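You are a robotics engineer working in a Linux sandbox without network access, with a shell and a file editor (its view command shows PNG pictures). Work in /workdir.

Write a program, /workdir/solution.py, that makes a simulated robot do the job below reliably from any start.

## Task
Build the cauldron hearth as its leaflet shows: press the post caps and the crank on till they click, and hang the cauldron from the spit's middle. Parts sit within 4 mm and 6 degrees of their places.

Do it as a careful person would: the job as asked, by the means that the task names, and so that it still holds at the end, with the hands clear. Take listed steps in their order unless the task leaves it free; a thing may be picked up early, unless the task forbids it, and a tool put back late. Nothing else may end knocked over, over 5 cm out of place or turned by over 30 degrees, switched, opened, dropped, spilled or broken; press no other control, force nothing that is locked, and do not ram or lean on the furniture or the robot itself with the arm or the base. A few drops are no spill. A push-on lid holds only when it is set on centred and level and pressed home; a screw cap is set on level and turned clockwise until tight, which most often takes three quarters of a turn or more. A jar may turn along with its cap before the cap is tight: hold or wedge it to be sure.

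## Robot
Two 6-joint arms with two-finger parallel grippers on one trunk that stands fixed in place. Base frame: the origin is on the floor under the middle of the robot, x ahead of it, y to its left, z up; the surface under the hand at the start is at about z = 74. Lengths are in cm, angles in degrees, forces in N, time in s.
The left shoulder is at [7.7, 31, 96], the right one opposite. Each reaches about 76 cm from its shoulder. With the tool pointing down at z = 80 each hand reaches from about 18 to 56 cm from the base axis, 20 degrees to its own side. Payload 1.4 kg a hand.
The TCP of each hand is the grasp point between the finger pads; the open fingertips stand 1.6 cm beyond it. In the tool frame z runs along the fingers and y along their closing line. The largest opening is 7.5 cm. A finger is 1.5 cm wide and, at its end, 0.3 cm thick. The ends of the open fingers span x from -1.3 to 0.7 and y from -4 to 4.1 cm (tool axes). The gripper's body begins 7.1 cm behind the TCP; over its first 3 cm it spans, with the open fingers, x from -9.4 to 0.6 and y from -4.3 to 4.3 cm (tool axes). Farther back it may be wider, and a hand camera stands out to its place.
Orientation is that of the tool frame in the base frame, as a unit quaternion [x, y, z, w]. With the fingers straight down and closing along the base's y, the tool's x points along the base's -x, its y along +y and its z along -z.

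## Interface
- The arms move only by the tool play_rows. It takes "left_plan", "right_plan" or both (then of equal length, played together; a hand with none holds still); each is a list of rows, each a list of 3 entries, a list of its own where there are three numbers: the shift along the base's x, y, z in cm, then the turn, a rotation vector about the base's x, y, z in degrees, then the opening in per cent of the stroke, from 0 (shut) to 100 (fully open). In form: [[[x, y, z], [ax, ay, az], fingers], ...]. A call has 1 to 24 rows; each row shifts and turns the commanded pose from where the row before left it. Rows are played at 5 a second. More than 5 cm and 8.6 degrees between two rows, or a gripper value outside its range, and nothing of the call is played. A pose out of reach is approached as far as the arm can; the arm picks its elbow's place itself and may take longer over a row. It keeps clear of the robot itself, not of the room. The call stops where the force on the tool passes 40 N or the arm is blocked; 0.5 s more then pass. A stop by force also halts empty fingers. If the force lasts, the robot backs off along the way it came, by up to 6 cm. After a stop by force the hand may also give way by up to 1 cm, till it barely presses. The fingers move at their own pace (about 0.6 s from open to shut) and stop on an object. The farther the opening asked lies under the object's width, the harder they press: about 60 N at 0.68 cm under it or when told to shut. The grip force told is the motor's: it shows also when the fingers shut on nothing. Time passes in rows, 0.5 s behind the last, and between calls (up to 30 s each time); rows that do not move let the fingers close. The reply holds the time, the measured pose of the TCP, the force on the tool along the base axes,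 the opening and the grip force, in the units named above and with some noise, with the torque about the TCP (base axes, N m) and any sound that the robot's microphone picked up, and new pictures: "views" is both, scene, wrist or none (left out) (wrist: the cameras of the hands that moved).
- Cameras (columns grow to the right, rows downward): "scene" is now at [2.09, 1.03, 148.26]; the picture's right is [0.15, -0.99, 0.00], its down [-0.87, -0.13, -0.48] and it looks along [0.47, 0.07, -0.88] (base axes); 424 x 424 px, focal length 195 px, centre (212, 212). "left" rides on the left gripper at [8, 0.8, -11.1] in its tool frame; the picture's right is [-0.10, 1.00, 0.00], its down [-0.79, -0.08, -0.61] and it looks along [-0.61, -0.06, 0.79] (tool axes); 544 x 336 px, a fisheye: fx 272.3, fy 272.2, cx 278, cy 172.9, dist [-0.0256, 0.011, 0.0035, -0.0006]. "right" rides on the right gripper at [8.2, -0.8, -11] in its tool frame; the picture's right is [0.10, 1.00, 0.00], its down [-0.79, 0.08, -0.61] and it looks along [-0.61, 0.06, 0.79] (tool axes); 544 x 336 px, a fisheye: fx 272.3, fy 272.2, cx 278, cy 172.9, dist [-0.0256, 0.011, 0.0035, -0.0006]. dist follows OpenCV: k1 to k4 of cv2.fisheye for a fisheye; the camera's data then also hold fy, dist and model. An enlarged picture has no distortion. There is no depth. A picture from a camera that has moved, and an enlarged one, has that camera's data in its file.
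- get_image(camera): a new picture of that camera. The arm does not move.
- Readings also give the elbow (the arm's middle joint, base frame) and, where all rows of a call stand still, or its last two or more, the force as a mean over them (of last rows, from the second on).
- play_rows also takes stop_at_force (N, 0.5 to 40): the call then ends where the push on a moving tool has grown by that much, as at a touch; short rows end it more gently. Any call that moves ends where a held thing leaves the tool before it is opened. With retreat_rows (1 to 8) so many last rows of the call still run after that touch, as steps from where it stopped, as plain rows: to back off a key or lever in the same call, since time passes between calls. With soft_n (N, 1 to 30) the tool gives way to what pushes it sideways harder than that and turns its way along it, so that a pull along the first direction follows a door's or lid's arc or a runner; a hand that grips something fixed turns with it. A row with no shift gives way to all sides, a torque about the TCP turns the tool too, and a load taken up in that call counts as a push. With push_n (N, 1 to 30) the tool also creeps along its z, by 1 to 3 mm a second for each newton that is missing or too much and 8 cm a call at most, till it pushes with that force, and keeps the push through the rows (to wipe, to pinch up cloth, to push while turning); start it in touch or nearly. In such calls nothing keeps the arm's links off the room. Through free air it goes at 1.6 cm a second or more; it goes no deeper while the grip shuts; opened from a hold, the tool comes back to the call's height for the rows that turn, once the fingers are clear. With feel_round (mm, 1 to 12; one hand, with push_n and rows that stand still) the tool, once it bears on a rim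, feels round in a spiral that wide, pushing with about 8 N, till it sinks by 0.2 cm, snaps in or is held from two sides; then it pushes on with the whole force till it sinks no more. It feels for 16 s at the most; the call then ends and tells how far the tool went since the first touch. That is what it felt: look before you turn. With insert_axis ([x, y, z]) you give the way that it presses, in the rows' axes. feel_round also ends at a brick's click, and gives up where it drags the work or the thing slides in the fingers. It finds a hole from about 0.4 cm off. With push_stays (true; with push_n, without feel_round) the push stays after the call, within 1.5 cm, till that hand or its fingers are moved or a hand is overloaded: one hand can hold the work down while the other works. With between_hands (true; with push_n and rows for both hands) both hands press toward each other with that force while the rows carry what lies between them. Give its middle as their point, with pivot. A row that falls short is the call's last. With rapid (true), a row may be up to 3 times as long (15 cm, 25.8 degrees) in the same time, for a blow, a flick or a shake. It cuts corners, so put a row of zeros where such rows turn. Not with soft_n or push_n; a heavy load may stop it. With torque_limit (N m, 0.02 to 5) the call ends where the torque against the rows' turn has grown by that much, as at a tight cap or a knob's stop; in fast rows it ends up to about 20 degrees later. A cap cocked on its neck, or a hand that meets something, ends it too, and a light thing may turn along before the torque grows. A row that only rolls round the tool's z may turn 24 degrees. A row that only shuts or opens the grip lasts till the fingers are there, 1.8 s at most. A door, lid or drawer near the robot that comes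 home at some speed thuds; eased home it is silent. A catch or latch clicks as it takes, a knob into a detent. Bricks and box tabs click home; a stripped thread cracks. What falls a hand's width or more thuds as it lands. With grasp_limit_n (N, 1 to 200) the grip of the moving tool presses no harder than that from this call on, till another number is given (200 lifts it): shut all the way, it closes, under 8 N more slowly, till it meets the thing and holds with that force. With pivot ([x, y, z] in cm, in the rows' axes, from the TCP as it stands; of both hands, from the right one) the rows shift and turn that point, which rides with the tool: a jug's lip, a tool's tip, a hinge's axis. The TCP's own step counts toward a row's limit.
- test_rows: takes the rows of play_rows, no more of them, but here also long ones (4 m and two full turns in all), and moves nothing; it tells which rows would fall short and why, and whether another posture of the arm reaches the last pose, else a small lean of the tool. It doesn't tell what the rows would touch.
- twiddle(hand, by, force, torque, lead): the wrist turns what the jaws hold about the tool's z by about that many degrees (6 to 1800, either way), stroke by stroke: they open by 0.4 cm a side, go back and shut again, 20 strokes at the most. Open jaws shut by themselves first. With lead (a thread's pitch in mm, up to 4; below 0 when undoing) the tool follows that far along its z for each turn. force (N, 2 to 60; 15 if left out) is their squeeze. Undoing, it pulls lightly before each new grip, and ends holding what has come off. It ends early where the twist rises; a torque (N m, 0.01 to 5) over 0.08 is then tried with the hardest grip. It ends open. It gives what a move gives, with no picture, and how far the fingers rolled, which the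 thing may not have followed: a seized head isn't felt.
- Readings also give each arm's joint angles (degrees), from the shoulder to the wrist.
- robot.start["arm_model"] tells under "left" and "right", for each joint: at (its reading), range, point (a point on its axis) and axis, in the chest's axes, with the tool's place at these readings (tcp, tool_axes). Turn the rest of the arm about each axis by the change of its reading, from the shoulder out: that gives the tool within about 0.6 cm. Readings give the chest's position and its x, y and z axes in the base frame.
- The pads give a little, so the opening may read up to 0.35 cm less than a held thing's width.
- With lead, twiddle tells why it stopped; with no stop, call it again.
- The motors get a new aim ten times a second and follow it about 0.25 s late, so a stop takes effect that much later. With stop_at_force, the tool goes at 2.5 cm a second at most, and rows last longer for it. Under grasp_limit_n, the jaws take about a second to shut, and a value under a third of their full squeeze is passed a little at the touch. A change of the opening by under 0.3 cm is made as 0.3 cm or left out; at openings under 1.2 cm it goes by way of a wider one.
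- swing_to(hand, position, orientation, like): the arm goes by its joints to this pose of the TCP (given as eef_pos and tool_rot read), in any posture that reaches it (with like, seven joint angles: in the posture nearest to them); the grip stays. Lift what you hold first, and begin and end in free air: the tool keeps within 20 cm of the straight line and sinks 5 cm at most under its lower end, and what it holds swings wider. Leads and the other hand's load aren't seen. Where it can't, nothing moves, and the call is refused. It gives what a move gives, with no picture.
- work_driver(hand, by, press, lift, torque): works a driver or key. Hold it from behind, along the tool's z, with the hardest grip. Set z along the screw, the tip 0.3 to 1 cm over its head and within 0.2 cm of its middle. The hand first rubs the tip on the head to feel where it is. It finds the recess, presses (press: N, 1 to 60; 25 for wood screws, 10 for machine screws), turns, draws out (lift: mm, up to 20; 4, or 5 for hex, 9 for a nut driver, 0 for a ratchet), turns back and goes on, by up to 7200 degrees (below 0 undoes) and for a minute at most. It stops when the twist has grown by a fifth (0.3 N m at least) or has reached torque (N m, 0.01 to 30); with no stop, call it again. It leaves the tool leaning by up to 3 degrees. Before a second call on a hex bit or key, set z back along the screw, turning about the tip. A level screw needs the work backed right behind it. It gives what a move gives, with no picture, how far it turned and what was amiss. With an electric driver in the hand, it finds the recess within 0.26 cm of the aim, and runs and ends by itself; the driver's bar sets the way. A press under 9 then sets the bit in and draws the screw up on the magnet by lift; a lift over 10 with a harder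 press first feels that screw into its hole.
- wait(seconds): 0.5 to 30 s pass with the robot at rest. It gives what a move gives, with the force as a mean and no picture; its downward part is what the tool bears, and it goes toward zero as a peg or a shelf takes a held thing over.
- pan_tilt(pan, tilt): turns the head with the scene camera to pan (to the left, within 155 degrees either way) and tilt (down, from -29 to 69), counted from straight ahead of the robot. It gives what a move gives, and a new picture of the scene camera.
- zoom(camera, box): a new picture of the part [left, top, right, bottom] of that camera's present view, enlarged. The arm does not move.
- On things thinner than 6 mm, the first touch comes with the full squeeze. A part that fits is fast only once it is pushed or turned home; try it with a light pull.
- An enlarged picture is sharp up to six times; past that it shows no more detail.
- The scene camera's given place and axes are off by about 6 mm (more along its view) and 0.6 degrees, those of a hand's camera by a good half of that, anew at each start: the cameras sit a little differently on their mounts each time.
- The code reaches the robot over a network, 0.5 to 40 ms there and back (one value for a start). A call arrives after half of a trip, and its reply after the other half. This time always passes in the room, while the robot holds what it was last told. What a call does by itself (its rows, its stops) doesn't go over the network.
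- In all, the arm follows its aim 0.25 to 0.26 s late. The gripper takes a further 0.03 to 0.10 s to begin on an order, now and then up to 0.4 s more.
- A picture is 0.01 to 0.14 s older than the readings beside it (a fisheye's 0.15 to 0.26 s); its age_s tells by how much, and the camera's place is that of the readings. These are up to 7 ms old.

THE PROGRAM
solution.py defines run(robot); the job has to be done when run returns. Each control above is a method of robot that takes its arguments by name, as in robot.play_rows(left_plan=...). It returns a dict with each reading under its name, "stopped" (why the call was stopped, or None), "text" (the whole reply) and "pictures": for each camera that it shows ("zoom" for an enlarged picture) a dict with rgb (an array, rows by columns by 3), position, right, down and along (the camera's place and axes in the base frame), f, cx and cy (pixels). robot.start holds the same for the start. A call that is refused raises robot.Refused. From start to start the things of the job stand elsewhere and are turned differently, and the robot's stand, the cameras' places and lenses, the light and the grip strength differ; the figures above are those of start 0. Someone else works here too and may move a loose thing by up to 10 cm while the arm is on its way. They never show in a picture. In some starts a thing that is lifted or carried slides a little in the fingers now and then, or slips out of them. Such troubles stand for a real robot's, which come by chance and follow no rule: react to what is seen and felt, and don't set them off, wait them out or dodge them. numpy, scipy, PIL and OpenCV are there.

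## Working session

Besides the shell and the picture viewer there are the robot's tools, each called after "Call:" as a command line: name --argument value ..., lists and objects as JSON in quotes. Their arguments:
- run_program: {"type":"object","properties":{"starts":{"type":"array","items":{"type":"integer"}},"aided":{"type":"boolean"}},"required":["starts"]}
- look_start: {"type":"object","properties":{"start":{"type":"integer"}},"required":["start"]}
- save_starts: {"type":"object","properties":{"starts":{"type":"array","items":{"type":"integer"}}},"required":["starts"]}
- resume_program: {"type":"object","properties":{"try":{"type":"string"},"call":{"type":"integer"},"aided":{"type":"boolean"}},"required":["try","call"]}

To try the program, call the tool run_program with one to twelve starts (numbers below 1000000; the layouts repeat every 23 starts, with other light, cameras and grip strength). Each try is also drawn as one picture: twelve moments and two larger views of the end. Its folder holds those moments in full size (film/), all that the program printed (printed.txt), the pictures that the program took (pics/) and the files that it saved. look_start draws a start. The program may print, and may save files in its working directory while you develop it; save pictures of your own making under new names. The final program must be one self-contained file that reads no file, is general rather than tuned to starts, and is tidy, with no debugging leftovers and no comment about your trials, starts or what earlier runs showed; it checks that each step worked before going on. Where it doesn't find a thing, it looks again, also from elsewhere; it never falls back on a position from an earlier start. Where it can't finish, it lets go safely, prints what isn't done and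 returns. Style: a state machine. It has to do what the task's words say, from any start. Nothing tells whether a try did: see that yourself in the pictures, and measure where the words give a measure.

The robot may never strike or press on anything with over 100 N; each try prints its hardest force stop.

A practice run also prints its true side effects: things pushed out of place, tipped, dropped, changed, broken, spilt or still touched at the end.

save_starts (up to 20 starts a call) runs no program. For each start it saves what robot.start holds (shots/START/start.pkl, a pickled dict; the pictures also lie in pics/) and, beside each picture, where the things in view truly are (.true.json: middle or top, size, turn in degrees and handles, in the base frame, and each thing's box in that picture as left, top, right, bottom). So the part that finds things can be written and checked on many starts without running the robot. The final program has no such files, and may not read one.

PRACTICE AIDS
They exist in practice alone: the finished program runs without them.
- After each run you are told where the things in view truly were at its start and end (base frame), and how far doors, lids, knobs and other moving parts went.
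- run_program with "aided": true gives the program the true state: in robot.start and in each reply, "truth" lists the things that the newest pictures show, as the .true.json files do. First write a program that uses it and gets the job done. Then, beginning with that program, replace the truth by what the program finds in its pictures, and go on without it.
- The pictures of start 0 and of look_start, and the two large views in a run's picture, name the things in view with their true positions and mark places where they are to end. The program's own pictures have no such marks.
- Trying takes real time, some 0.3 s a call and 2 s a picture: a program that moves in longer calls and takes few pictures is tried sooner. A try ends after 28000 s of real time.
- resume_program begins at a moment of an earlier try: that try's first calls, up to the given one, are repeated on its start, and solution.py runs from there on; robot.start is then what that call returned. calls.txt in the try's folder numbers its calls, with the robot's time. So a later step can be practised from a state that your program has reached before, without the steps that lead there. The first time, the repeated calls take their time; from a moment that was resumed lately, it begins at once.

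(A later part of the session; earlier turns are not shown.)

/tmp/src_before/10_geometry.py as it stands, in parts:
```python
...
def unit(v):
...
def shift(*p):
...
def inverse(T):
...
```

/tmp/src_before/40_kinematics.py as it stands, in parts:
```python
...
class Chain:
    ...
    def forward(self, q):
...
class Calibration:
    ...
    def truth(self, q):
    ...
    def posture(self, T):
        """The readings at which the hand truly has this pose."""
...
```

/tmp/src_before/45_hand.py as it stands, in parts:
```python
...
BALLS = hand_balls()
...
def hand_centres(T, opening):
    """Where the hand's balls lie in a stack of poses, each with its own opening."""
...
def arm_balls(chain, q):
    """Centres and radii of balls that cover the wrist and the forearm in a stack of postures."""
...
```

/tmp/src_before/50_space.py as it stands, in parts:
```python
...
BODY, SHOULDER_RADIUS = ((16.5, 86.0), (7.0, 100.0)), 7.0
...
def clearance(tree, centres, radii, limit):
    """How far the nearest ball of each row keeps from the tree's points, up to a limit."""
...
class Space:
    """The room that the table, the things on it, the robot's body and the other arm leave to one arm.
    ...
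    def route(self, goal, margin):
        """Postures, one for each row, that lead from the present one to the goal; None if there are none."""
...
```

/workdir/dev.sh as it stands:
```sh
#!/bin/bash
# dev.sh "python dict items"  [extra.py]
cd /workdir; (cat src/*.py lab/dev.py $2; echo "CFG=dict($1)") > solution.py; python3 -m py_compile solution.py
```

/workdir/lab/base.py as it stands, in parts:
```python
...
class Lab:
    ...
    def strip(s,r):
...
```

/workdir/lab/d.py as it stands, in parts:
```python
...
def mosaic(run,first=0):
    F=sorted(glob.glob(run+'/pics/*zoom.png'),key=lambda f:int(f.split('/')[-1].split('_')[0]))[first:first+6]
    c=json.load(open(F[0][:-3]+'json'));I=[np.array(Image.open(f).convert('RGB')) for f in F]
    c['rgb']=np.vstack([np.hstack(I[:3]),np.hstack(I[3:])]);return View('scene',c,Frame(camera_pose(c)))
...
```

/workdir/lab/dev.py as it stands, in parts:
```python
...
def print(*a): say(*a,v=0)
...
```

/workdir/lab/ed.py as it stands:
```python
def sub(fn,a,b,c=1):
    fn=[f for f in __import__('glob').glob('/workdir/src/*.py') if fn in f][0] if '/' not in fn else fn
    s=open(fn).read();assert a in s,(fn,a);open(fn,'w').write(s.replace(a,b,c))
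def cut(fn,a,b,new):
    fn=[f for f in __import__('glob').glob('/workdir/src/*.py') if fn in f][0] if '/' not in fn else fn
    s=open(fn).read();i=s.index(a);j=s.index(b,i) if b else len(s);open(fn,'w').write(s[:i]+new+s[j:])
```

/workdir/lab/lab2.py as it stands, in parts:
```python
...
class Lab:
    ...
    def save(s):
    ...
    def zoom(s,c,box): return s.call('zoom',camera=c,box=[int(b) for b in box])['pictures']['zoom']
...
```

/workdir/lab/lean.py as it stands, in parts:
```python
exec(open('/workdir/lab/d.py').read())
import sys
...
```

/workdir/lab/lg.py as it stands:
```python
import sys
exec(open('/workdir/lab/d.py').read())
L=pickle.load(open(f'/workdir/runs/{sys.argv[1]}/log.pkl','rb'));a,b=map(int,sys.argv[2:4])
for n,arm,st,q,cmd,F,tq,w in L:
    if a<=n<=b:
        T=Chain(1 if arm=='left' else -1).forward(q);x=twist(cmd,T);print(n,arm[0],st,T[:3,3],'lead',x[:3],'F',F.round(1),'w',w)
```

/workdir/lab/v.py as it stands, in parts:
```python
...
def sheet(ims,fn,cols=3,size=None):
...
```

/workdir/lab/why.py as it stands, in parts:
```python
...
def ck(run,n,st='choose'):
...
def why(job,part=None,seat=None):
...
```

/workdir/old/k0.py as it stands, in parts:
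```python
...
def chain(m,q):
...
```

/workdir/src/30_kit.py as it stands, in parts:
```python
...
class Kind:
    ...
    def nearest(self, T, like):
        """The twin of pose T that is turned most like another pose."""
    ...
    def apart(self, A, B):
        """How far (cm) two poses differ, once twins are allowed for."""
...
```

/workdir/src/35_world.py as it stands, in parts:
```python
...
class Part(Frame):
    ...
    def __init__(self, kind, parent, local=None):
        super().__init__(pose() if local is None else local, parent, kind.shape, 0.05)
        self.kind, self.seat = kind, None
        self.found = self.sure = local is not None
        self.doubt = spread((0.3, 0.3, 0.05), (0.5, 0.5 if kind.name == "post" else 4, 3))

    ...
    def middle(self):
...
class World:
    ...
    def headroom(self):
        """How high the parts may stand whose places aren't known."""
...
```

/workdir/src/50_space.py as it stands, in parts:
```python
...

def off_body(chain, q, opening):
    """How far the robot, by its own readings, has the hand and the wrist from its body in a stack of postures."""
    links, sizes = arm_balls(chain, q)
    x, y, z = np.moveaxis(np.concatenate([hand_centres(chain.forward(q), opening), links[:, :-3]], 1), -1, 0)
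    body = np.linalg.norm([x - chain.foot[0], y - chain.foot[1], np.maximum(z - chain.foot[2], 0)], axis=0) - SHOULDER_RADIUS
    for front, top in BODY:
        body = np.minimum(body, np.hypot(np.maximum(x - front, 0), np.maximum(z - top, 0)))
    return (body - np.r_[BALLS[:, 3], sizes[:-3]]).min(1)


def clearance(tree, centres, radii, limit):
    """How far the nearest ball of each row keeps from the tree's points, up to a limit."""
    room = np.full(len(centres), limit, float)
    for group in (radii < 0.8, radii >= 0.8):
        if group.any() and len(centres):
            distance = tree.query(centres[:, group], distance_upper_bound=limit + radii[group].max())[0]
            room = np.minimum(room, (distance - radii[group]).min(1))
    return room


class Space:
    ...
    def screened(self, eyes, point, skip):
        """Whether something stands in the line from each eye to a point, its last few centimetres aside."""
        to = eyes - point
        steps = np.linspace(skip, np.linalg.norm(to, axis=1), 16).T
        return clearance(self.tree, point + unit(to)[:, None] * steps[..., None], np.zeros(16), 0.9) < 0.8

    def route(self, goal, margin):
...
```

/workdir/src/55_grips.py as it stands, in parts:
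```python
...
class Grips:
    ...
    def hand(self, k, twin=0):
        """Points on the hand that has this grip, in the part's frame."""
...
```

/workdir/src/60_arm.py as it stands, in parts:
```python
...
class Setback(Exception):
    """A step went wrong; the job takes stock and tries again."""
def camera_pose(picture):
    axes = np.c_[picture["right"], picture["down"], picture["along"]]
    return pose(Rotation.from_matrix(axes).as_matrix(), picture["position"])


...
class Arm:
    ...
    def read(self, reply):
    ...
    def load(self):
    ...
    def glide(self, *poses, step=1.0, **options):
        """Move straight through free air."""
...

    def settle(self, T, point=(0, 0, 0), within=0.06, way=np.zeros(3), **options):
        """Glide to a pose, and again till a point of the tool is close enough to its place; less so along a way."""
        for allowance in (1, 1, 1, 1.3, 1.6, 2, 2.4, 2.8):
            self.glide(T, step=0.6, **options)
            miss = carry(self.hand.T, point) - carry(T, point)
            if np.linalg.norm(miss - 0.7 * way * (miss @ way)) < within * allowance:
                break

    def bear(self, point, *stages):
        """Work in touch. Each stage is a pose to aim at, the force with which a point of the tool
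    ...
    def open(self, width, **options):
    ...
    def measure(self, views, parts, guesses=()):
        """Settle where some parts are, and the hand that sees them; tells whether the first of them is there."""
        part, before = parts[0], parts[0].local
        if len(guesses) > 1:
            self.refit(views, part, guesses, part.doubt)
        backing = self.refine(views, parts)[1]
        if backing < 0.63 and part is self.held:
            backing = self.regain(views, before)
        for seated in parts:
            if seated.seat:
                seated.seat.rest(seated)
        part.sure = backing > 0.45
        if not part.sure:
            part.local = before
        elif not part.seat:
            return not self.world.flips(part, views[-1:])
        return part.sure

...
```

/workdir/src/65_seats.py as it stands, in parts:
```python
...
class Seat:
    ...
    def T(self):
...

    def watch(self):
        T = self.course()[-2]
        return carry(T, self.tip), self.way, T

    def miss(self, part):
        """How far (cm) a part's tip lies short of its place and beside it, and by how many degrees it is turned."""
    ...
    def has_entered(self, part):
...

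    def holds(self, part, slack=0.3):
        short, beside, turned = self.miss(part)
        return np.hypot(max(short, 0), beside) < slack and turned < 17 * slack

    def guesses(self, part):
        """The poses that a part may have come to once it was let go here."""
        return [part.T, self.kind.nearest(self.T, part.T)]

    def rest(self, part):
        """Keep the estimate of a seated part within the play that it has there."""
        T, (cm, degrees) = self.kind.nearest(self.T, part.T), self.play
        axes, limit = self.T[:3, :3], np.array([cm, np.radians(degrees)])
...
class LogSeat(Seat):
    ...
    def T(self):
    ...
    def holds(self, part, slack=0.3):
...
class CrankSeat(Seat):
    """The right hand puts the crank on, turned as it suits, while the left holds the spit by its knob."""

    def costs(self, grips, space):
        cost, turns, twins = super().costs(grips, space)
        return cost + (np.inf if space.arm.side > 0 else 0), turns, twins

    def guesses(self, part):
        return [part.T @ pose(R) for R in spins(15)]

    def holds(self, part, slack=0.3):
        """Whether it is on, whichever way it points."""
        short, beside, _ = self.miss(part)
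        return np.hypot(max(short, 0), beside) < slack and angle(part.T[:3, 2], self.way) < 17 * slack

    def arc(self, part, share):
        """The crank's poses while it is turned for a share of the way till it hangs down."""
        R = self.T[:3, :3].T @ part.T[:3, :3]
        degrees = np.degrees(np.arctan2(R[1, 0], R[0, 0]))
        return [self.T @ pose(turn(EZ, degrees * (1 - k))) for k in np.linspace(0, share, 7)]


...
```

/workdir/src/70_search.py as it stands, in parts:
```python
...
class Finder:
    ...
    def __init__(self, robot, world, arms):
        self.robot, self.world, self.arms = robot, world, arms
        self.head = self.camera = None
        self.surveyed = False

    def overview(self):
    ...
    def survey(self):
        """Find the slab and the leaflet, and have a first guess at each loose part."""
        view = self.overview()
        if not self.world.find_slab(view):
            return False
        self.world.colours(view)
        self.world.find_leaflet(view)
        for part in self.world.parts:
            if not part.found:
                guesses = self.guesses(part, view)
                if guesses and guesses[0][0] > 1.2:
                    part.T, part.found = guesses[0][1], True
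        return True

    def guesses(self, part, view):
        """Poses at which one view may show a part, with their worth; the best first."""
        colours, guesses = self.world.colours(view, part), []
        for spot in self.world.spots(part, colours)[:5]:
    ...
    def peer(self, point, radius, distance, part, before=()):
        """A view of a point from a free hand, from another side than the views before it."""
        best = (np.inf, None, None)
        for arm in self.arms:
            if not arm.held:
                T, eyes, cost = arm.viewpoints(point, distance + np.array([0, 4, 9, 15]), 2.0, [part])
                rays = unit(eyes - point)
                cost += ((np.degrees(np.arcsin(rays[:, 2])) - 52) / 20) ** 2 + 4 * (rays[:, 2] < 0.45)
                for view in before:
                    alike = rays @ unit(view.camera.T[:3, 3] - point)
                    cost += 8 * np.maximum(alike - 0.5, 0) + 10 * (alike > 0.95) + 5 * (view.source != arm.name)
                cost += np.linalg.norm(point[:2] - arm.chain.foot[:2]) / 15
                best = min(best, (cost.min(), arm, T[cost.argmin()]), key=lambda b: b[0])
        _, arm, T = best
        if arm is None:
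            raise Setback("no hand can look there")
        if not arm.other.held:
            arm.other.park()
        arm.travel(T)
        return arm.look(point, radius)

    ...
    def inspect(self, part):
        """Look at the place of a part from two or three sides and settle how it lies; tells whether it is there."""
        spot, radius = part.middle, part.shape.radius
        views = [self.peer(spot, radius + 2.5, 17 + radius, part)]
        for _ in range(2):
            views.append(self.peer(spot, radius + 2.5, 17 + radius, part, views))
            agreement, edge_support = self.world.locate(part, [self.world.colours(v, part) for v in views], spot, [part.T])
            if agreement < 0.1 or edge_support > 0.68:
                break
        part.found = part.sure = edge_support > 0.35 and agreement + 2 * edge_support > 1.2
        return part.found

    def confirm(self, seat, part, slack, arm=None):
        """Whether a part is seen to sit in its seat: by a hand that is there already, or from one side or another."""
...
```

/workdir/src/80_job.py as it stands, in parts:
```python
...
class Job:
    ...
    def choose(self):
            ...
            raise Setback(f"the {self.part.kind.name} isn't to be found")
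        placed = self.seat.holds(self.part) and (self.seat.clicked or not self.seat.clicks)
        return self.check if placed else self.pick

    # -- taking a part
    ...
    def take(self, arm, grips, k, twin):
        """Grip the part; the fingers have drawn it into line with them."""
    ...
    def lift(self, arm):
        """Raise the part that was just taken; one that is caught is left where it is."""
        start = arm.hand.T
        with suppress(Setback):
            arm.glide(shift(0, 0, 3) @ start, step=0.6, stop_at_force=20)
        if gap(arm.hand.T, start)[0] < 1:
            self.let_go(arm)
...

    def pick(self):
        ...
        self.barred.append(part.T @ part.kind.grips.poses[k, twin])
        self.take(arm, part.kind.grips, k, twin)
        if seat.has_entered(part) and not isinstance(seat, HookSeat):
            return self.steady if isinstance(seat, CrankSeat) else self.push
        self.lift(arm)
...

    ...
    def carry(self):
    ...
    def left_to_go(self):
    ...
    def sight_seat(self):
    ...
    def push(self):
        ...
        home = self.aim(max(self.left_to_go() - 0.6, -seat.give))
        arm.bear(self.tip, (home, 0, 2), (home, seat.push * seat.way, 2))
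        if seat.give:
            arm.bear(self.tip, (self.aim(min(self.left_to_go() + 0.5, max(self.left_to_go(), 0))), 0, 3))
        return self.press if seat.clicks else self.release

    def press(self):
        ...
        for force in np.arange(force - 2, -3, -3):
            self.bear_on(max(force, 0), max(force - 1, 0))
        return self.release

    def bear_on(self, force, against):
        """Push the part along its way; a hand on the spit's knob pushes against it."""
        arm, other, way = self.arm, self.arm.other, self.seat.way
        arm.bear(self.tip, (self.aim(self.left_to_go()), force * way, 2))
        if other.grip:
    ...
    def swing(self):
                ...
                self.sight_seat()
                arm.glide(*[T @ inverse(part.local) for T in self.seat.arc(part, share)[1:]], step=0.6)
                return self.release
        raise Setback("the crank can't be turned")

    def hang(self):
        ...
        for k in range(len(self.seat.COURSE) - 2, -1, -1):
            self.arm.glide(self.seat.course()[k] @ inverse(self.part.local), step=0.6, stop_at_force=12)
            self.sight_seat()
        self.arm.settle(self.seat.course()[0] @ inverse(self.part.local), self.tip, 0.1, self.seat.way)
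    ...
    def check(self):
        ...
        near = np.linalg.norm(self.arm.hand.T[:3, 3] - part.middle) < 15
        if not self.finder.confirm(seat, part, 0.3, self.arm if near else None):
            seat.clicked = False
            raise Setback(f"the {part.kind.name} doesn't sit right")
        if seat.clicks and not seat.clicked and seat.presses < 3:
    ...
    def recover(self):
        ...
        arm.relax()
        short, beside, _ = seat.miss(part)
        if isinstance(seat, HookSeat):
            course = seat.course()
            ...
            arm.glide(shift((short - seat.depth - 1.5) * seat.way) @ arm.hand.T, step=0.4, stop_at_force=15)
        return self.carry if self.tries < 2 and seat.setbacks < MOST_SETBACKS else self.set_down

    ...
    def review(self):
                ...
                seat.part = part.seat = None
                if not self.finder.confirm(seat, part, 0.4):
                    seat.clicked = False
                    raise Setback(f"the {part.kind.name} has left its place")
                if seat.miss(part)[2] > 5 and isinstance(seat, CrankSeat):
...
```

```bash
cd /workdir && rm -rf runs/02*/pics runs/02*/see runs/03[0-3]*/pics runs/03[0-3]*/see 2>/dev/null; df -h . | tail -1
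cp -r src /tmp/src_before_ctx10
cat > /tmp/e1.py <<'EOF'
exec(open('/workdir/lab/ed.py').read())
# --- seats
sub('65_','''    def holds(self, part, slack=0.3):
        short, beside, turned = self.miss(part)
        return np.hypot(max(short, 0), beside) < slack and turned < 17 * slack
''','''    def holds(self, part, slack=0.3):
        short, beside, turned = self.miss(part)
        return np.hypot(max(short, 0), beside) < slack and turned < 17 * slack

    def way_out(self, part):
        """The poses by which a part gets clear, if it is in the seat or at its opening."""
        short, beside, _ = self.miss(part)
        if short < self.depth + 1 and beside < 1:
            return [shift(-(1.5 + max(self.depth - short, 0)) * self.way) @ part.T]
        return []
''')
sub('65_','''    def watch(self):
        return carry(self.T, self.tip), self.way, self.course()[2]
''','''    def way_out(self, part):
        course = self.course()
        distances = [self.kind.apart(T, part.T) for T in course]
        return course[max(np.argmin(distances), 1):] if min(distances) < 1.5 else []

    def watch(self):
        return carry(self.T, self.tip), self.way, self.course()[2]
''')
sub('65_','''    """The right hand puts the crank on, turned as it suits, while the left holds the spit by its knob."""

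''','''    """The right hand puts the crank on, turned as it suits, while the left holds the spit by its knob."""

    def __init__(self, *args, **more):
        super().__init__(*args, **more)
        self.entry = 0.62

''')
# --- job
sub('80_','''        placed = self.seat.holds(self.part) and (self.seat.clicked or not self.seat.clicks)
        return self.check if placed else self.pick
''','''        self.seat.clicked &= np.hypot(*self.seat.miss(self.part)[:2]) < 1.5
        placed = self.seat.clicked if self.seat.clicks else self.seat.holds(self.part)
        return self.check if placed else self.pick
''')
sub('80_','''        """Raise the part that was just taken; one that is caught is left where it is."""
        start = arm.hand.T
        with suppress(Setback):
            arm.glide(shift(0, 0, 3) @ start, step=0.6, stop_at_force=20)
''','''        """Raise the part that was just taken, or draw it out of its seat; one that is caught is left where it is."""
        start = arm.hand.T
        with suppress(Setback):
            arm.lead(self.seat.way_out(self.part) or [shift(0, 0, 3) @ self.part.T], step=0.6, stop_at_force=20)
''')
sub('80_','''        self.take(arm, part.kind.grips, k, twin)
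        if seat.has_entered(part) and not isinstance(seat, HookSeat):
''','''        entered = seat.has_entered(part)
        self.take(arm, part.kind.grips, k, twin)
        if (entered or seat.has_entered(part)) and not isinstance(seat, HookSeat):
''')
sub('80_','''        arm.bear(self.tip, (home, 0, 2), (home, seat.push * seat.way, 2))
''','''        arm.bear(self.tip, (home, 0, 2), (home, seat.push * seat.way, 2))
        if isinstance(seat, CrankSeat) and self.left_to_go() > 0.38:
            raise Setback("the crank pushes the spit away")
''')
sub('80_','''            self.bear_on(max(force, 0), max(force - 1, 0))
        return self.release
''','''            self.bear_on(max(force, 0), max(force - 1, 0))
        if not seat.clicked:
            self.sight_seat()
            if not seat.has_entered(self.part):
                raise Setback(f"the {self.part.kind.name} hasn't gone on")
        return self.release
''')
sub('80_','''                arm.glide(*[T @ inverse(part.local) for T in self.seat.arc(part, share)[1:]], step=0.6)
''','''                arm.lead(self.seat.arc(part, share)[1:], step=0.6)
''')
sub('80_','''            self.arm.glide(self.seat.course()[k] @ inverse(self.part.local), step=0.6, stop_at_force=12)
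''','''            self.arm.lead([self.seat.course()[k]], step=0.6, stop_at_force=12)
''')
sub('80_','''        if not self.finder.confirm(seat, part, 0.3, self.arm if near else None):
            seat.clicked = False
''','''        if not self.finder.confirm(seat, part, 0.7 if seat.clicked else 0.3, self.arm if near else None):
''')
cut('80_','''        short, beside, _ = seat.miss(part)
        if isinstance(seat, HookSeat):''','''        return self.carry if self.tries < 2''','''        if seat.way_out(part):
            arm.lead(seat.way_out(part), step=0.45, stop_at_force=15)
''')
sub('80_','''                if not self.finder.confirm(seat, part, 0.4):
                    seat.clicked = False
''','''                if not self.finder.confirm(seat, part, 0.7 if seat.clicked else 0.4):
''')
# --- arm
sub('60_','''    def settle(self, T, point''','''    def lead(self, poses, **options):
        """Glide so that the held part goes through some poses."""
        self.glide(*[T @ inverse(self.held.local) for T in poses], **options)

    def settle(self, T, point''')
sub('60_','''        part.sure = backing > 0.45
''','''        part.backing, part.sure = backing, backing > 0.45
''')
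sub('35_','''        self.kind, self.seat = kind, None
''','''        self.kind, self.seat, self.backing = kind, None, 0.0
''')
# --- search
sub('70_','''                return True
        return False

    def gauge''','''                return True
        part.sure = part.backing > 0.65
        return False

    def gauge''')
sub('70_','''        self.surveyed = False
''','''        self.surveyed, self.in_vain = False, []
''')
sub('70_','''        """A view of a point from a free hand, from another side than the views before it."""''',
'''        """A view of a point from a free hand, from another side than the views before it and those taken in vain."""''')
sub('70_','''                cost += np.linalg.norm(point[:2] - arm.chain.foot[:2]) / 15
''','''                cost += sum(2 * (np.linalg.norm(eyes - eye, axis=1) < 7) for eye in self.in_vain)
                cost += np.linalg.norm(point[:2] - arm.chain.foot[:2]) / 15
''')
sub('70_','''        part.found = part.sure = edge_support > 0.35 and agreement + 2 * edge_support > 1.2
''','''        part.found = part.sure = edge_support > 0.35 and agreement + 2 * edge_support > 1.2
        self.in_vain = [] if part.found else self.in_vain[-6:] + [view.camera.T[:3, 3] for view in views]
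''')
# --- space
cut('50_','def off_body(','def clearance(','''def body_distance(chain, points):
    x, y, z = np.moveaxis(points - chain.foot, -1, 0)
    distance = np.linalg.norm([x, y, np.maximum(z, 0)], axis=0) - SHOULDER_RADIUS
    for corner in BODY:
        distance = np.minimum(distance, np.linalg.norm(np.maximum(points[..., ::2] - corner, 0), axis=-1))
    return distance


def off_body(chain, q, opening):
    """How far the robot, by its own readings, has the hand and the wrist from its body in a stack of postures."""
    links, sizes = arm_balls(chain, q)
    centres = np.concatenate([hand_centres(chain.forward(q), opening), links[:, :-3]], 1)
    return (body_distance(chain, centres) - np.r_[BALLS[:, 3], sizes[:-3]]).min(1)


''')
sub('50_','''        return clearance(self.tree, point + unit(to)[:, None] * steps[..., None], np.zeros(16), 0.9) < 0.8
''','''        lines = point + unit(to)[:, None] * steps[..., None]
        return (clearance(self.tree, lines, np.zeros(16), 0.9) < 0.8) | (body_distance(self.arm.chain, lines).min(1) < 1.5)
''')
EOF
python3 /tmp/e1.py && ./dev.sh "v=0" && echo ok
grep -n "setback\|inspect\|placed" runs/036_start100/full.txt | cut -c1-150 | head -50
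```

```text
/dev/vda        252G   29G   53G  36% /
ok
35:57 inspect toadstool True [0.62 0.86] [29.2 -29.1 77.4] e [-0.09 -0.18 0.02] tilt 0.6/0 ray 1.5%
36:61 inspect pumpkin False [-0.37 0.18] [21.6 -22.5 75.9] e [0.09 -0.4 -0.01] tilt 84.8/122 ray -1.2%
38:72 inspect pumpkin False [-0.19 0.2] [21.5 -22.3 76.] e [-0.02 -0.24 0.06] tilt 119.3/122 ray 5.7%
70:170 inspect cap True [0.59 0.88] [33.5 12.8 76.] e [-0.19 0.06 0.02] tilt 1.5/0 ray 1.7%
71:175 inspect cauldron False [-0.96 0.07] [50.2 14.9 80.1] e [5.76 -5.71 0.17] tilt 1.9/0 ray 17.1%
75:186 inspect cauldron True [0.7 0.84] [44.3 20.8 79.8] e [-0.15 0.16 -0.1] tilt 0.4/0 ray -10.2%
76:191 inspect flame True [0.75 0.92] [25.5 20.8 77.] e [-0.31 0.1 0.16] tilt 0.3/0 ray 15.9%
77:195 inspect ring True [0.76 0.84] [38.8 29.1 75.6] e [-0.28 0.41 -0.02] tilt 0.8/0 ray -1.7%
78:199 inspect cap True [0.73 0.87] [35.8 36.4 75.2] e [-0.36 0.41 0.06] tilt 0.6/0 ray 5.6%
79:199 - inspect 174s
127:260 placed flame miss [0.02 0.07 0.69] true off [0. -0. -0.] 344s
158:297 placed ring miss [0.03 0.14 0.07] true off [-0.1 0.1 0.] 387s
187:330 placed log miss [0.1 0.14 0.63] true off [0. -0.1 -0.] 416s
218:364 placed log miss [0.09 0.08 1.08] true off [0.1 -0.1 -0.] 443s
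250:402 placed log miss [0.04 0.03 0.37] true off [0.2 -0. -0.1] 478s
276:435 placed toadstool miss [-0.02 0.13 0.15] true off [-0. 0. 0.] 518s
278:446 inspect pumpkin False [-0.17 0.19] [21.5 -22.3 75.9] e [0.01 -0.21 0.02] tilt 123.6/122 ray 0.3%
312:539 setback: the pumpkin isn't to be found
315:550 inspect pumpkin False [-0.07 0.53] [21.3 -22.2 76.] e [-0.2 -0.19 0.07] tilt 123.0/122 ray -0.4%
320:587 inspect pumpkin False [-0.45 0.18] [50.3 -20.9 77.8] e [28.72 1.12 1.92] tilt 133.5/122 ray 36.8%
335:613 inspect pumpkin False [-0.29 0.06] [48.5 -56.5 76.] e [26.92 -34.42 0.06] tilt 140.0/122 ray 114.4%
350:650 setback: the pumpkin isn't to be found
353:661 inspect pumpkin False [-0.31 0.14] [21.6 -22.3 75.7] e [0.09 -0.2 -0.19] tilt 90.1/122 ray 1.3%
358:699 inspect pumpkin False [-0.14 0.24] [50.5 -21.5 77.9] e [28.94 0.51 1.98] tilt 157.4/122 ray 38.0%
387:758 setback: the pumpkin isn't to be found
390:769 inspect pumpkin False [-0.32 0.15] [21.6 -22.1 75.4] e [0.05 -0.06 -0.53] tilt 93.0/122 ray 2.5%
424:862 setback: the pumpkin isn't to be found
427:873 inspect pumpkin False [-0.19 0.18] [21.5 -22.3 75.9] e [0. -0.24 0.02] tilt 122.2/122 ray 0.3%
462:965 setback: the pumpkin isn't to be found
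465:976 inspect pumpkin False [-0.17 0.19] [21.5 -22.3 76.] e [-0.01 -0.21 0.09] tilt 121.0/122 ray -0.0%
494:1049 inspect pumpkin False [-0.34 0.12] [48.7 -56.7 75.4] e [27.16 -34.64 -0.52] tilt 65.8/122 ray 118.4%
500:1072 setback: the pumpkin isn't to be found
503:1083 inspect pumpkin False [-0.31 0.17] [21.5 -22.1 75.4] e [0.01 -0.04 -0.52] tilt 92.8/122 ray 2.3%
508:1122 inspect pumpkin False [-0.18 0. ] [50.5 -21.6 77.4] e [28.99 0.47 1.54] tilt 129.8/122 ray 11.7%
532:1162 inspect pumpkin False [-0.36 0.09] [48.7 -56.8 75.4] e [27.19 -34.74 -0.55] tilt 65.8/122 ray 116.7%
538:1185 setback: the pumpkin isn't to be found
541:1196 inspect pumpkin False [-0.33 0.14] [21.6 -22.2 75.6] e [0.1 -0.17 -0.31] tilt 91.4/122 ray 1.8%
574:1288 setback: the pumpkin isn't to be found
```

```bash
cd /workdir && ls runs/036_start100 runs/036_start100/film; grep -n "cauldron" runs/036_start100/full.txt | cut -c1-140 | head; python3 - <<'EOF'
from PIL import Image
import glob
fs=sorted(glob.glob('/workdir/runs/036_start100/film/*'))
im=[Image.open(f).convert('RGB') for f in fs]
print(len(im),im[0].size)
w,h=im[0].size;k=400/w
S=Image.new('RGB',(1600,int(h*k)*3))
for i,m in enumerate(im[:12]): S.paste(m.resize((400,int(h*k))),(400*(i%4),int(h*k)*(i//4)))
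S.save('/tmp/o.png')
EOF
```

```text
runs/036_start100:
calls.txt
ck
dbg
film
film.png
full.txt
loc
log.pkl
pics
printed.txt
see
solution.py

runs/036_start100/film:
00_0s.png
01_59s.png
02_115s.png
03_244s.png
04_398s.png
05_615s.png
06_844s.png
07_1040s.png
08_1286s.png
09_1772s.png
10_2184s.png
11_2645s.png
1:9 guess cauldron [0.16 0.09] [55.5 -55.8 76.5]
2:9 guess cauldron [0. 0.] [55.5 -55.8 76.5]
3:9 guess cauldron [0.14 0.49] [38. 28.6 77.2]
4:9 guess cauldron [0.64 0.64] [50.4 15. 80.]
5:9 guess cauldron [0.64 0.63] [50.4 15. 80.]
71:175 inspect cauldron False [-0.96 0.07] [50.2 14.9 80.1] e [5.76 -5.71 0.17] tilt 1.9/0 ray 17.1%
72:182 guess cauldron [0.15 0.23] [52.8 -57.1 76.1]
73:182 guess cauldron [0. 0.] [52.8 -57.1 76.1]
74:182 guess cauldron [0.63 0.76] [44.3 20.7 79.9]
75:186 inspect cauldron True [0.7 0.84] [44.3 20.8 79.8] e [-0.15 0.16 -0.1] tilt 0.4/0 ray -10.2%
12 (640, 400)
```

View /tmp/o.png

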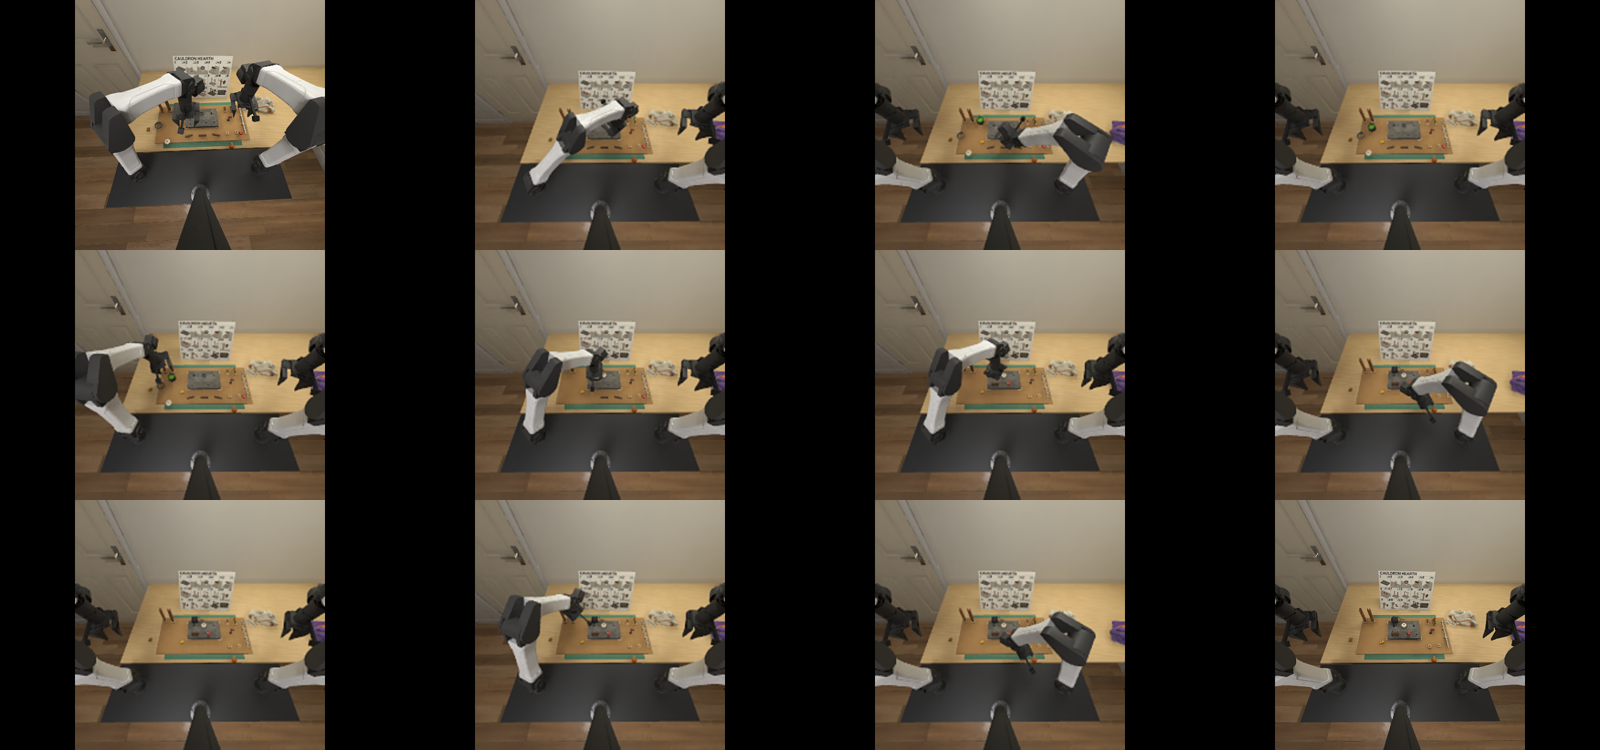

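```bash
cd /workdir && ls runs/036_start100/pics | head -5; ls runs/036_start100/pics | grep -c true; grep -n "plan\|placed\|>" runs/036_start100/full.txt | cut -c1-160 | head -30; awk '$1%40==0' runs/036_start100/calls.txt | head -16
```

```text
000_left.json
000_left.png
000_right.json
000_right.png
000_scene.json
0
81:199 plan flame left w 3.55 pad [-0.1 0. 1.8] z [-0.1 -0.3 -0.9] off 4.50
127:260 placed flame miss [0.02 0.07 0.69] true off [0. -0. -0.] 344s
129:260 plan ring left w 5.75 pad [-0.1 0. 1.3] z [0.1 -0.3 -0.9] off 3.00
158:297 placed ring miss [0.03 0.14 0.07] true off [-0.1 0.1 0.] 387s
160:297 plan log left w 5.40 pad [0.3 -0.2 0.] z [0. 0. -1.] off 3.00
187:330 placed log miss [0.1 0.14 0.63] true off [0. -0.1 -0.] 416s
189:330 plan log left w 5.40 pad [0.3 -0.2 0.] z [0. 0. -1.] off 3.00
218:364 placed log miss [0.09 0.08 1.08] true off [0.1 -0.1 -0.] 443s
220:364 plan log right w 5.40 pad [0.2 -0.3 0.] z [0. 0. -1.] off 3.00
250:402 placed log miss [0.04 0.03 0.37] true off [0.2 -0. -0.1] 478s
252:402 plan toadstool right w 2.72 pad [0.2 0. 3.3] z [0.2 -0.5 -0.9] off 4.50
276:435 placed toadstool miss [-0.02 0.13 0.15] true off [-0. 0. 0.] 518s
40 96.2 s play_rows
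80 162.4 s play_rows
120 263.4 s play_rows
160 353.9 s play_rows
200 439.4 s play_rows
240 504.3 s play_rows
280 565.0 s play_rows
320 624.0 s play_rows
360 680.4 s play_rows
400 745.5 s play_rows
440 810.3 s zoom
480 890.1 s zoom
520 987.7 s zoom
560 1059.1 s play_rows
600 1164.0 s play_rows
640 1250.5 s zoom
```

```bash
cd /workdir && cat > /tmp/m.py <<'EOF'
exec(open('/workdir/lab/d.py').read())
run='/workdir/runs/036_start100'
Z=[int(l.split()[0]) for l in open(run+'/calls.txt') if l.strip().endswith('zoom')]
F=sorted(glob.glob(run+'/pics/*zoom.png'),key=lambda f:int(f.split('/')[-1].split('_')[0]))
out=[]
for n,f in zip(Z,F):
    if 199<n<545:
        c=json.load(open(f[:-3]+'json'));R=np.array([c['right'],c['down'],c['along']]);im=np.array(Image.open(f).convert('RGB'))
        p=R@(np.array([47,17,78.])-c['position']);u=c['f']*p[:2]/p[2]+(c['cx'],c['cy'])
        if p[2]>0 and (u>40).all() and (u<np.array(im.shape[1::-1])-40).all():
            m=cv2.resize(im,(260,260));cv2.putText(m,str(n),(4,16),0,.6,(255,255,0),2);out.append(m)
print(len(out));sheet(out[:24],'/tmp/o.png',6)
EOF
python3 /tmp/m.py
```

```text
0 7
```

View /tmp/o.png

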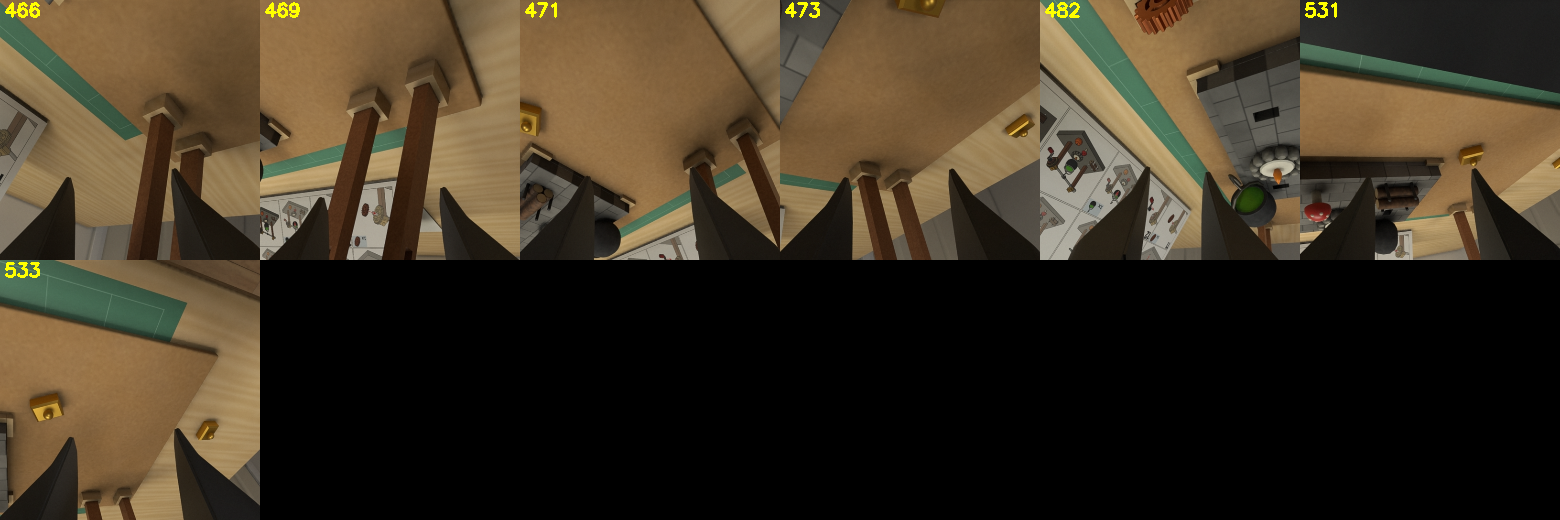

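```bash
cd /workdir && cat > /tmp/m.py <<'EOF'
exec(open('/workdir/lab/d.py').read())
run='/workdir/runs/036_start100'
fs=sorted(glob.glob(run+'/film/*'))[3:9]
out=[cv2.resize(np.array(Image.open(f).convert('RGB'))[140:250,200:350],(480,352),interpolation=cv2.INTER_CUBIC) for f in fs]
sheet(out,'/tmp/o.png',3)
EOF
python3 /tmp/m.py; python3 lab/lg.py 036_start100 199 297 | awk 'NR%2==0' | cut -c1-130 | head -50
```

```text
0 201 l pick [27.68 26.07 83.14] lead [-1.33 -3.88 -1.11] F [-0.2 1. -0.3] w 5.00
0 204 l pick [25.81 21.62 79.59] lead [-0.13 -0.24 -0.25] F [0.2 0.2 0.6] w 5.00
0 207 l pick [25.45 21.26 78.9] lead [0.25 -0.11 0.02] F [-0.2 0.4 0.1] w 5.00
0 209 l pick [25.6 20.7 77.77] lead [0.01 -0.14 -0.19] F [0. 0.6 0.6] w 5.00
0 211 l pick [25.49 20.73 77.49] lead [0.06 -0.1 -0. ] F [0. 0.3 0.1] w 3.47
0 213 l pick [25.62 20.66 80.54] lead [0.11 -0.13 0.17] F [-0.2 -0.1 -0.7] w 3.47
0 216 l carry [45.58 -3.62 83.95] lead [-0.1 -0.21 -0.14] F [-1.6 1.3 -0.5] w 3.47
0 222 l insert [45.4 -3.89 80.95] lead [-0.06 -0. -0.33] F [0.3 -0.3 0.1] w 3.47
0 224 l insert [45.4 -3.69 80.64] lead [0.16 -0.15 0.4] F [-1. 0.2 -0.7] w 3.47
0 226 l insert [45.57 -3.59 80.74] lead [0.06 -0.21 0.4] F [1. -0.7 -0.4] w 3.47
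0 228 l insert [45.46 -3.82 80.81] lead [-0.06 -0.01 -0.16] F [-1.7 1.1 -0.3] w 3.47
0 232 l insert [45.44 -3.74 80.46] lead [0.04 -0.05 -0.11] F [0.6 -0.6 -0.] w 3.47
0 234 l insert [45.54 -3.76 80.55] lead [0.03 -0.14 0.26] F [1. -1. -0.5] w 3.47
0 236 l insert [45.39 -3.82 80.07] lead [-0.28 0.19 -1.25] F [-0.6 0.9 3.4] w 3.47
0 238 l insert [45.44 -4.24 80.05] lead [-0.33 0.61 -1.23] F [-1.3 0.7 3.] w 3.47
0 240 l insert [45.69 -4.4 80.09] lead [-0.58 0.77 -1.27] F [-0.2 0.1 2.7] w 3.47
0 242 l insert [45.74 -4.33 80.21] lead [-0.03 -0.15 0.16] F [0. -0.1 0.3] w 3.47
0 246 l insert [45.48 -3.91 81.79] lead [0.1 0.01 0.03] F [-1.1 1. -0.4] w 3.47
0 252 l insert [45.64 -3.58 80.5] lead [0.13 0.08 -0.19] F [-0.2 0.3 0.1] w 3.47
0 254 l push [45.64 -3.53 79.51] lead [0.11 0.02 -0.2] F [-1.5 0.8 0.] w 3.47
0 257 l release [45.53 -3.72 79.54] lead [-0.03 -0.08 -0.21] F [0.3 0.1 1.] w 3.47
0 259 l release [44.4 -2.7 83.49] lead [0.05 0.04 0.51] F [0.8 -0.8 -0.4] w 4.27
0 262 l pick [38.14 19.75 84.53] lead [0.31 10.65 -4.63] F [-0.5 0.1 0.7] w 7.16
0 265 l pick [38.45 30.01 79.06] lead [-0.16 -0.16 -0.19] F [0.1 0. 0.3] w 7.16
0 268 l pick [38.57 29.13 76.93] lead [-0.19 -0.16 -0.06] F [-0.1 0.2 0.4] w 7.16
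0 270 l pick [38.52 29.07 76.84] lead [-0.14 -0.1 0.03] F [0.3 0.2 -0.] w 5.75
0 273 l carry [45.58 15.62 84.27] lead [-0.17 -19.21 0.68] F [3.2 -0.3 0.1] w 5.75
0 277 l insert [45.46 -3.79 82.26] lead [-0.08 -0.01 -0.13] F [1.2 -0.6 0.] w 5.75
0 281 l insert [45.3 -3.65 81.6] lead [0.18 -0.26 -0.04] F [-1. 1. -0.1] w 5.75
0 283 l insert [45.53 -3.81 81.46] lead [-0.02 -0.11 0.33] F [0.6 -0.4 -0.6] w 5.75
0 285 l insert [45.42 -3.78 81.67] lead [-0.03 -0.12 0.51] F [-0.9 1. -0.6] w 5.75
0 288 l insert [45.43 -3.75 81.31] lead [-0.01 0.04 0.01] F [-1.5 0.8 -0.2] w 5.75
0 290 l push [45.38 -3.57 79.51] lead [-0.35 0.17 -0.4] F [0.4 -0.1 0.2] w 5.75
0 293 l push [45.48 -3.62 79.45] lead [-0.82 0.69 -1.27] F [-0.9 0.6 2.2] w 5.75
0 295 l release [45.46 -3.53 79.52] lead [0.14 -0.05 0.26] F [1. -1. 0.] w 6.44
```

View /tmp/o.png

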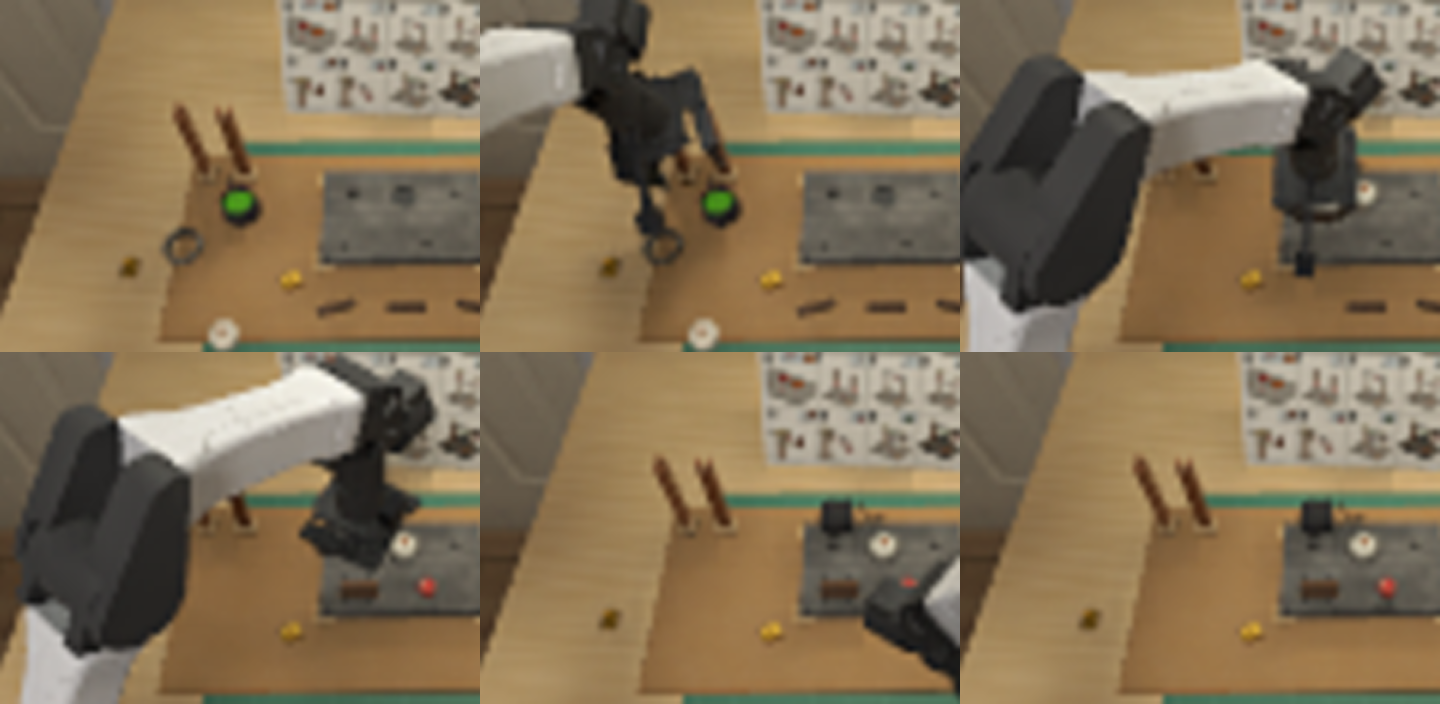

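```bash
cd /workdir && ls runs/036_start100/ck | sed -n 1,12p | tr '\n' ' '; sed -n '271,276p' runs/036_start100/calls.txt; python3 lab/lg.py 036_start100 271 275| cut -c1-130; cat > /tmp/m.py <<'EOF'
exec(open('/workdir/lab/why.py').read())
job=ck('036_start100',274,'carry');arm=job.arm;w=job.world
for p in w.parts: print(p.kind.name,p.found,p.middle.round(1),end='; ')
print()
pot=[p for p in w.parts if p.kind.name=='cauldron'][0];print(pot.T[:3,3],pot.T[:3,0],pot.T[:3,2])
seat=job.seat;goal=arm.calibration.posture(seat.course()[-1]@inverse(job.part.kind.nearest(job.part.local,job.part.local)))
L=pickle.load(open('/workdir/runs/036_start100/log.pkl','rb'))
qg=[l for l in L if l[0]==274][0][3]
for trial in range(2):
    sp=Space(arm,floor=w.headroom());path=sp.route(qg,2.0);T=arm.calibration.truth(path)
    tree=cKDTree(carry(pot.T,pot.shape.dots))
    print(len(path))
    for t,q in zip(T,path):
        c=np.r_[hand_centres(t[None],arm.width)[0],carry(t,arm.load())];r=np.r_[BALLS[:,3],0*arm.load()[:,0]]
        d=(tree.query(c)[0]-r).min()
        if d<4: print(t[:3,3].round(1),round(d,2),end=' | ')
    print()
EOF
python3 /tmp/m.py
```

```text
0053_inspect.pkl 0199_choose.pkl 0213_carry.pkl 0216_insert.pkl 0253_push.pkl 0260_choose.pkl 0271_carry.pkl 0274_insert.pkl 0289_push.pkl 0297_choose.pkl 0308_carry.pkl 0310_insert.pkl 271 552.1 s play_rows
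272 552.1 s zoom
273 557.2 s play_rows
274 561.1 s play_rows
275 561.1 s zoom
276 561.2 s zoom
0 271 l pick [38.43 28.99 79.78] lead [0.06 -0.01 0.32] F [0.4 0.4 -1.] w 5.75
0 273 l carry [45.58 15.62 84.27] lead [-0.17 -19.21 0.68] F [3.2 -0.3 0.1] w 5.75
0 274 l carry [45.44 -3.41 84.89] lead [-0.03 -0.18 0.06] F [-1.4 1.5 -0.5] w 5.75Traceback (most recent call last):
  File "/tmp/m.py", line 3, in <module>
    for p in w.parts: print(p.kind.name,p.found,p.middle.round(1),end='; ')
                      ~~~~~^^^^^^^^^^^^^^^^^^^^^^^^^^^^^^^^^^^^^^^^^^^^^^^^
TypeError: print() got an unexpected keyword argument 'end'
```

```bash
cd /workdir && sed -i '1a print=__import__("builtins").print' /tmp/m.py && python3 /tmp/m.py
```

```text
post True [51.2 27.  83. ]; post True [51.2 21.2 83. ]; spit True [ 40.2 -33.1  76.5]; crank True [ 42.6 -24.1  75.7]; big gear True [ 50.7 -26.9  77.4]; little gear True [ 50.6 -21.4  76.6]; log True [29.7  6.4 75.6]; log True [29.7 -3.1 75.6]; log True [ 29.8 -12.6  75.6]; cauldron True [44.3 20.8 79.8]; pumpkin False [ 47.2 -56.   76.4]; toadstool True [ 29.2 -29.1  77.4]; cap True [33.5 12.8 76. ]; cap True [35.8 36.4 75.2]; flame True [46.4 -3.  78.4]; ring True [38.6 28.8 78.5]; 
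[44.28 20.85 74.79] [-0.98 -0.22  0.  ] [ 0.   -0.01  1.  ]
33
[39.  28.6 79.9] 2.76 | [39.6 28.  80.2] 2.62 | [40.1 27.5 80.4] 2.19 | [40.7 26.9 80.6] 1.41 | [41.2 26.2 80.8] 0.66 | [41.7 25.6 81.1] 0.11 | [42.1 24.9 81.3] 0.06 | [42.6 24.2 81.5] 0.14 | [43.  23.5 81.8] 0.45 | [43.5 22.8 82. ] 0.14 | [43.8 22.  82.3] 0.12 | [44.2 21.2 82.5] 0.15 | [44.6 20.4 82.8] 0.08 | [44.9 19.6 83. ] 0.07 | [45.2 18.8 83.2] 0.11 | [45.5 17.9 83.5] 0.31 | [45.7 17.  83.7] 0.93 | [46.  16.1 84. ] 1.66 | [46.2 15.1 84.3] 2.57 | 
33
[39.  28.6 79.9] 2.76 | [39.6 28.  80.2] 2.62 | [40.1 27.5 80.4] 2.19 | [40.7 26.9 80.6] 1.41 | [41.2 26.2 80.8] 0.66 | [41.7 25.6 81.1] 0.11 | [42.1 24.9 81.3] 0.06 | [42.6 24.2 81.5] 0.14 | [43.  23.5 81.8] 0.45 | [43.5 22.8 82. ] 0.14 | [43.8 22.  82.3] 0.12 | [44.2 21.2 82.5] 0.15 | [44.6 20.4 82.8] 0.08 | [44.9 19.6 83. ] 0.07 | [45.2 18.8 83.2] 0.11 | [45.5 17.9 83.5] 0.31 | [45.7 17.  83.7] 0.93 | [46.  16.1 84. ] 1.66 | [46.2 15.1 84.3] 2.57 | 
```

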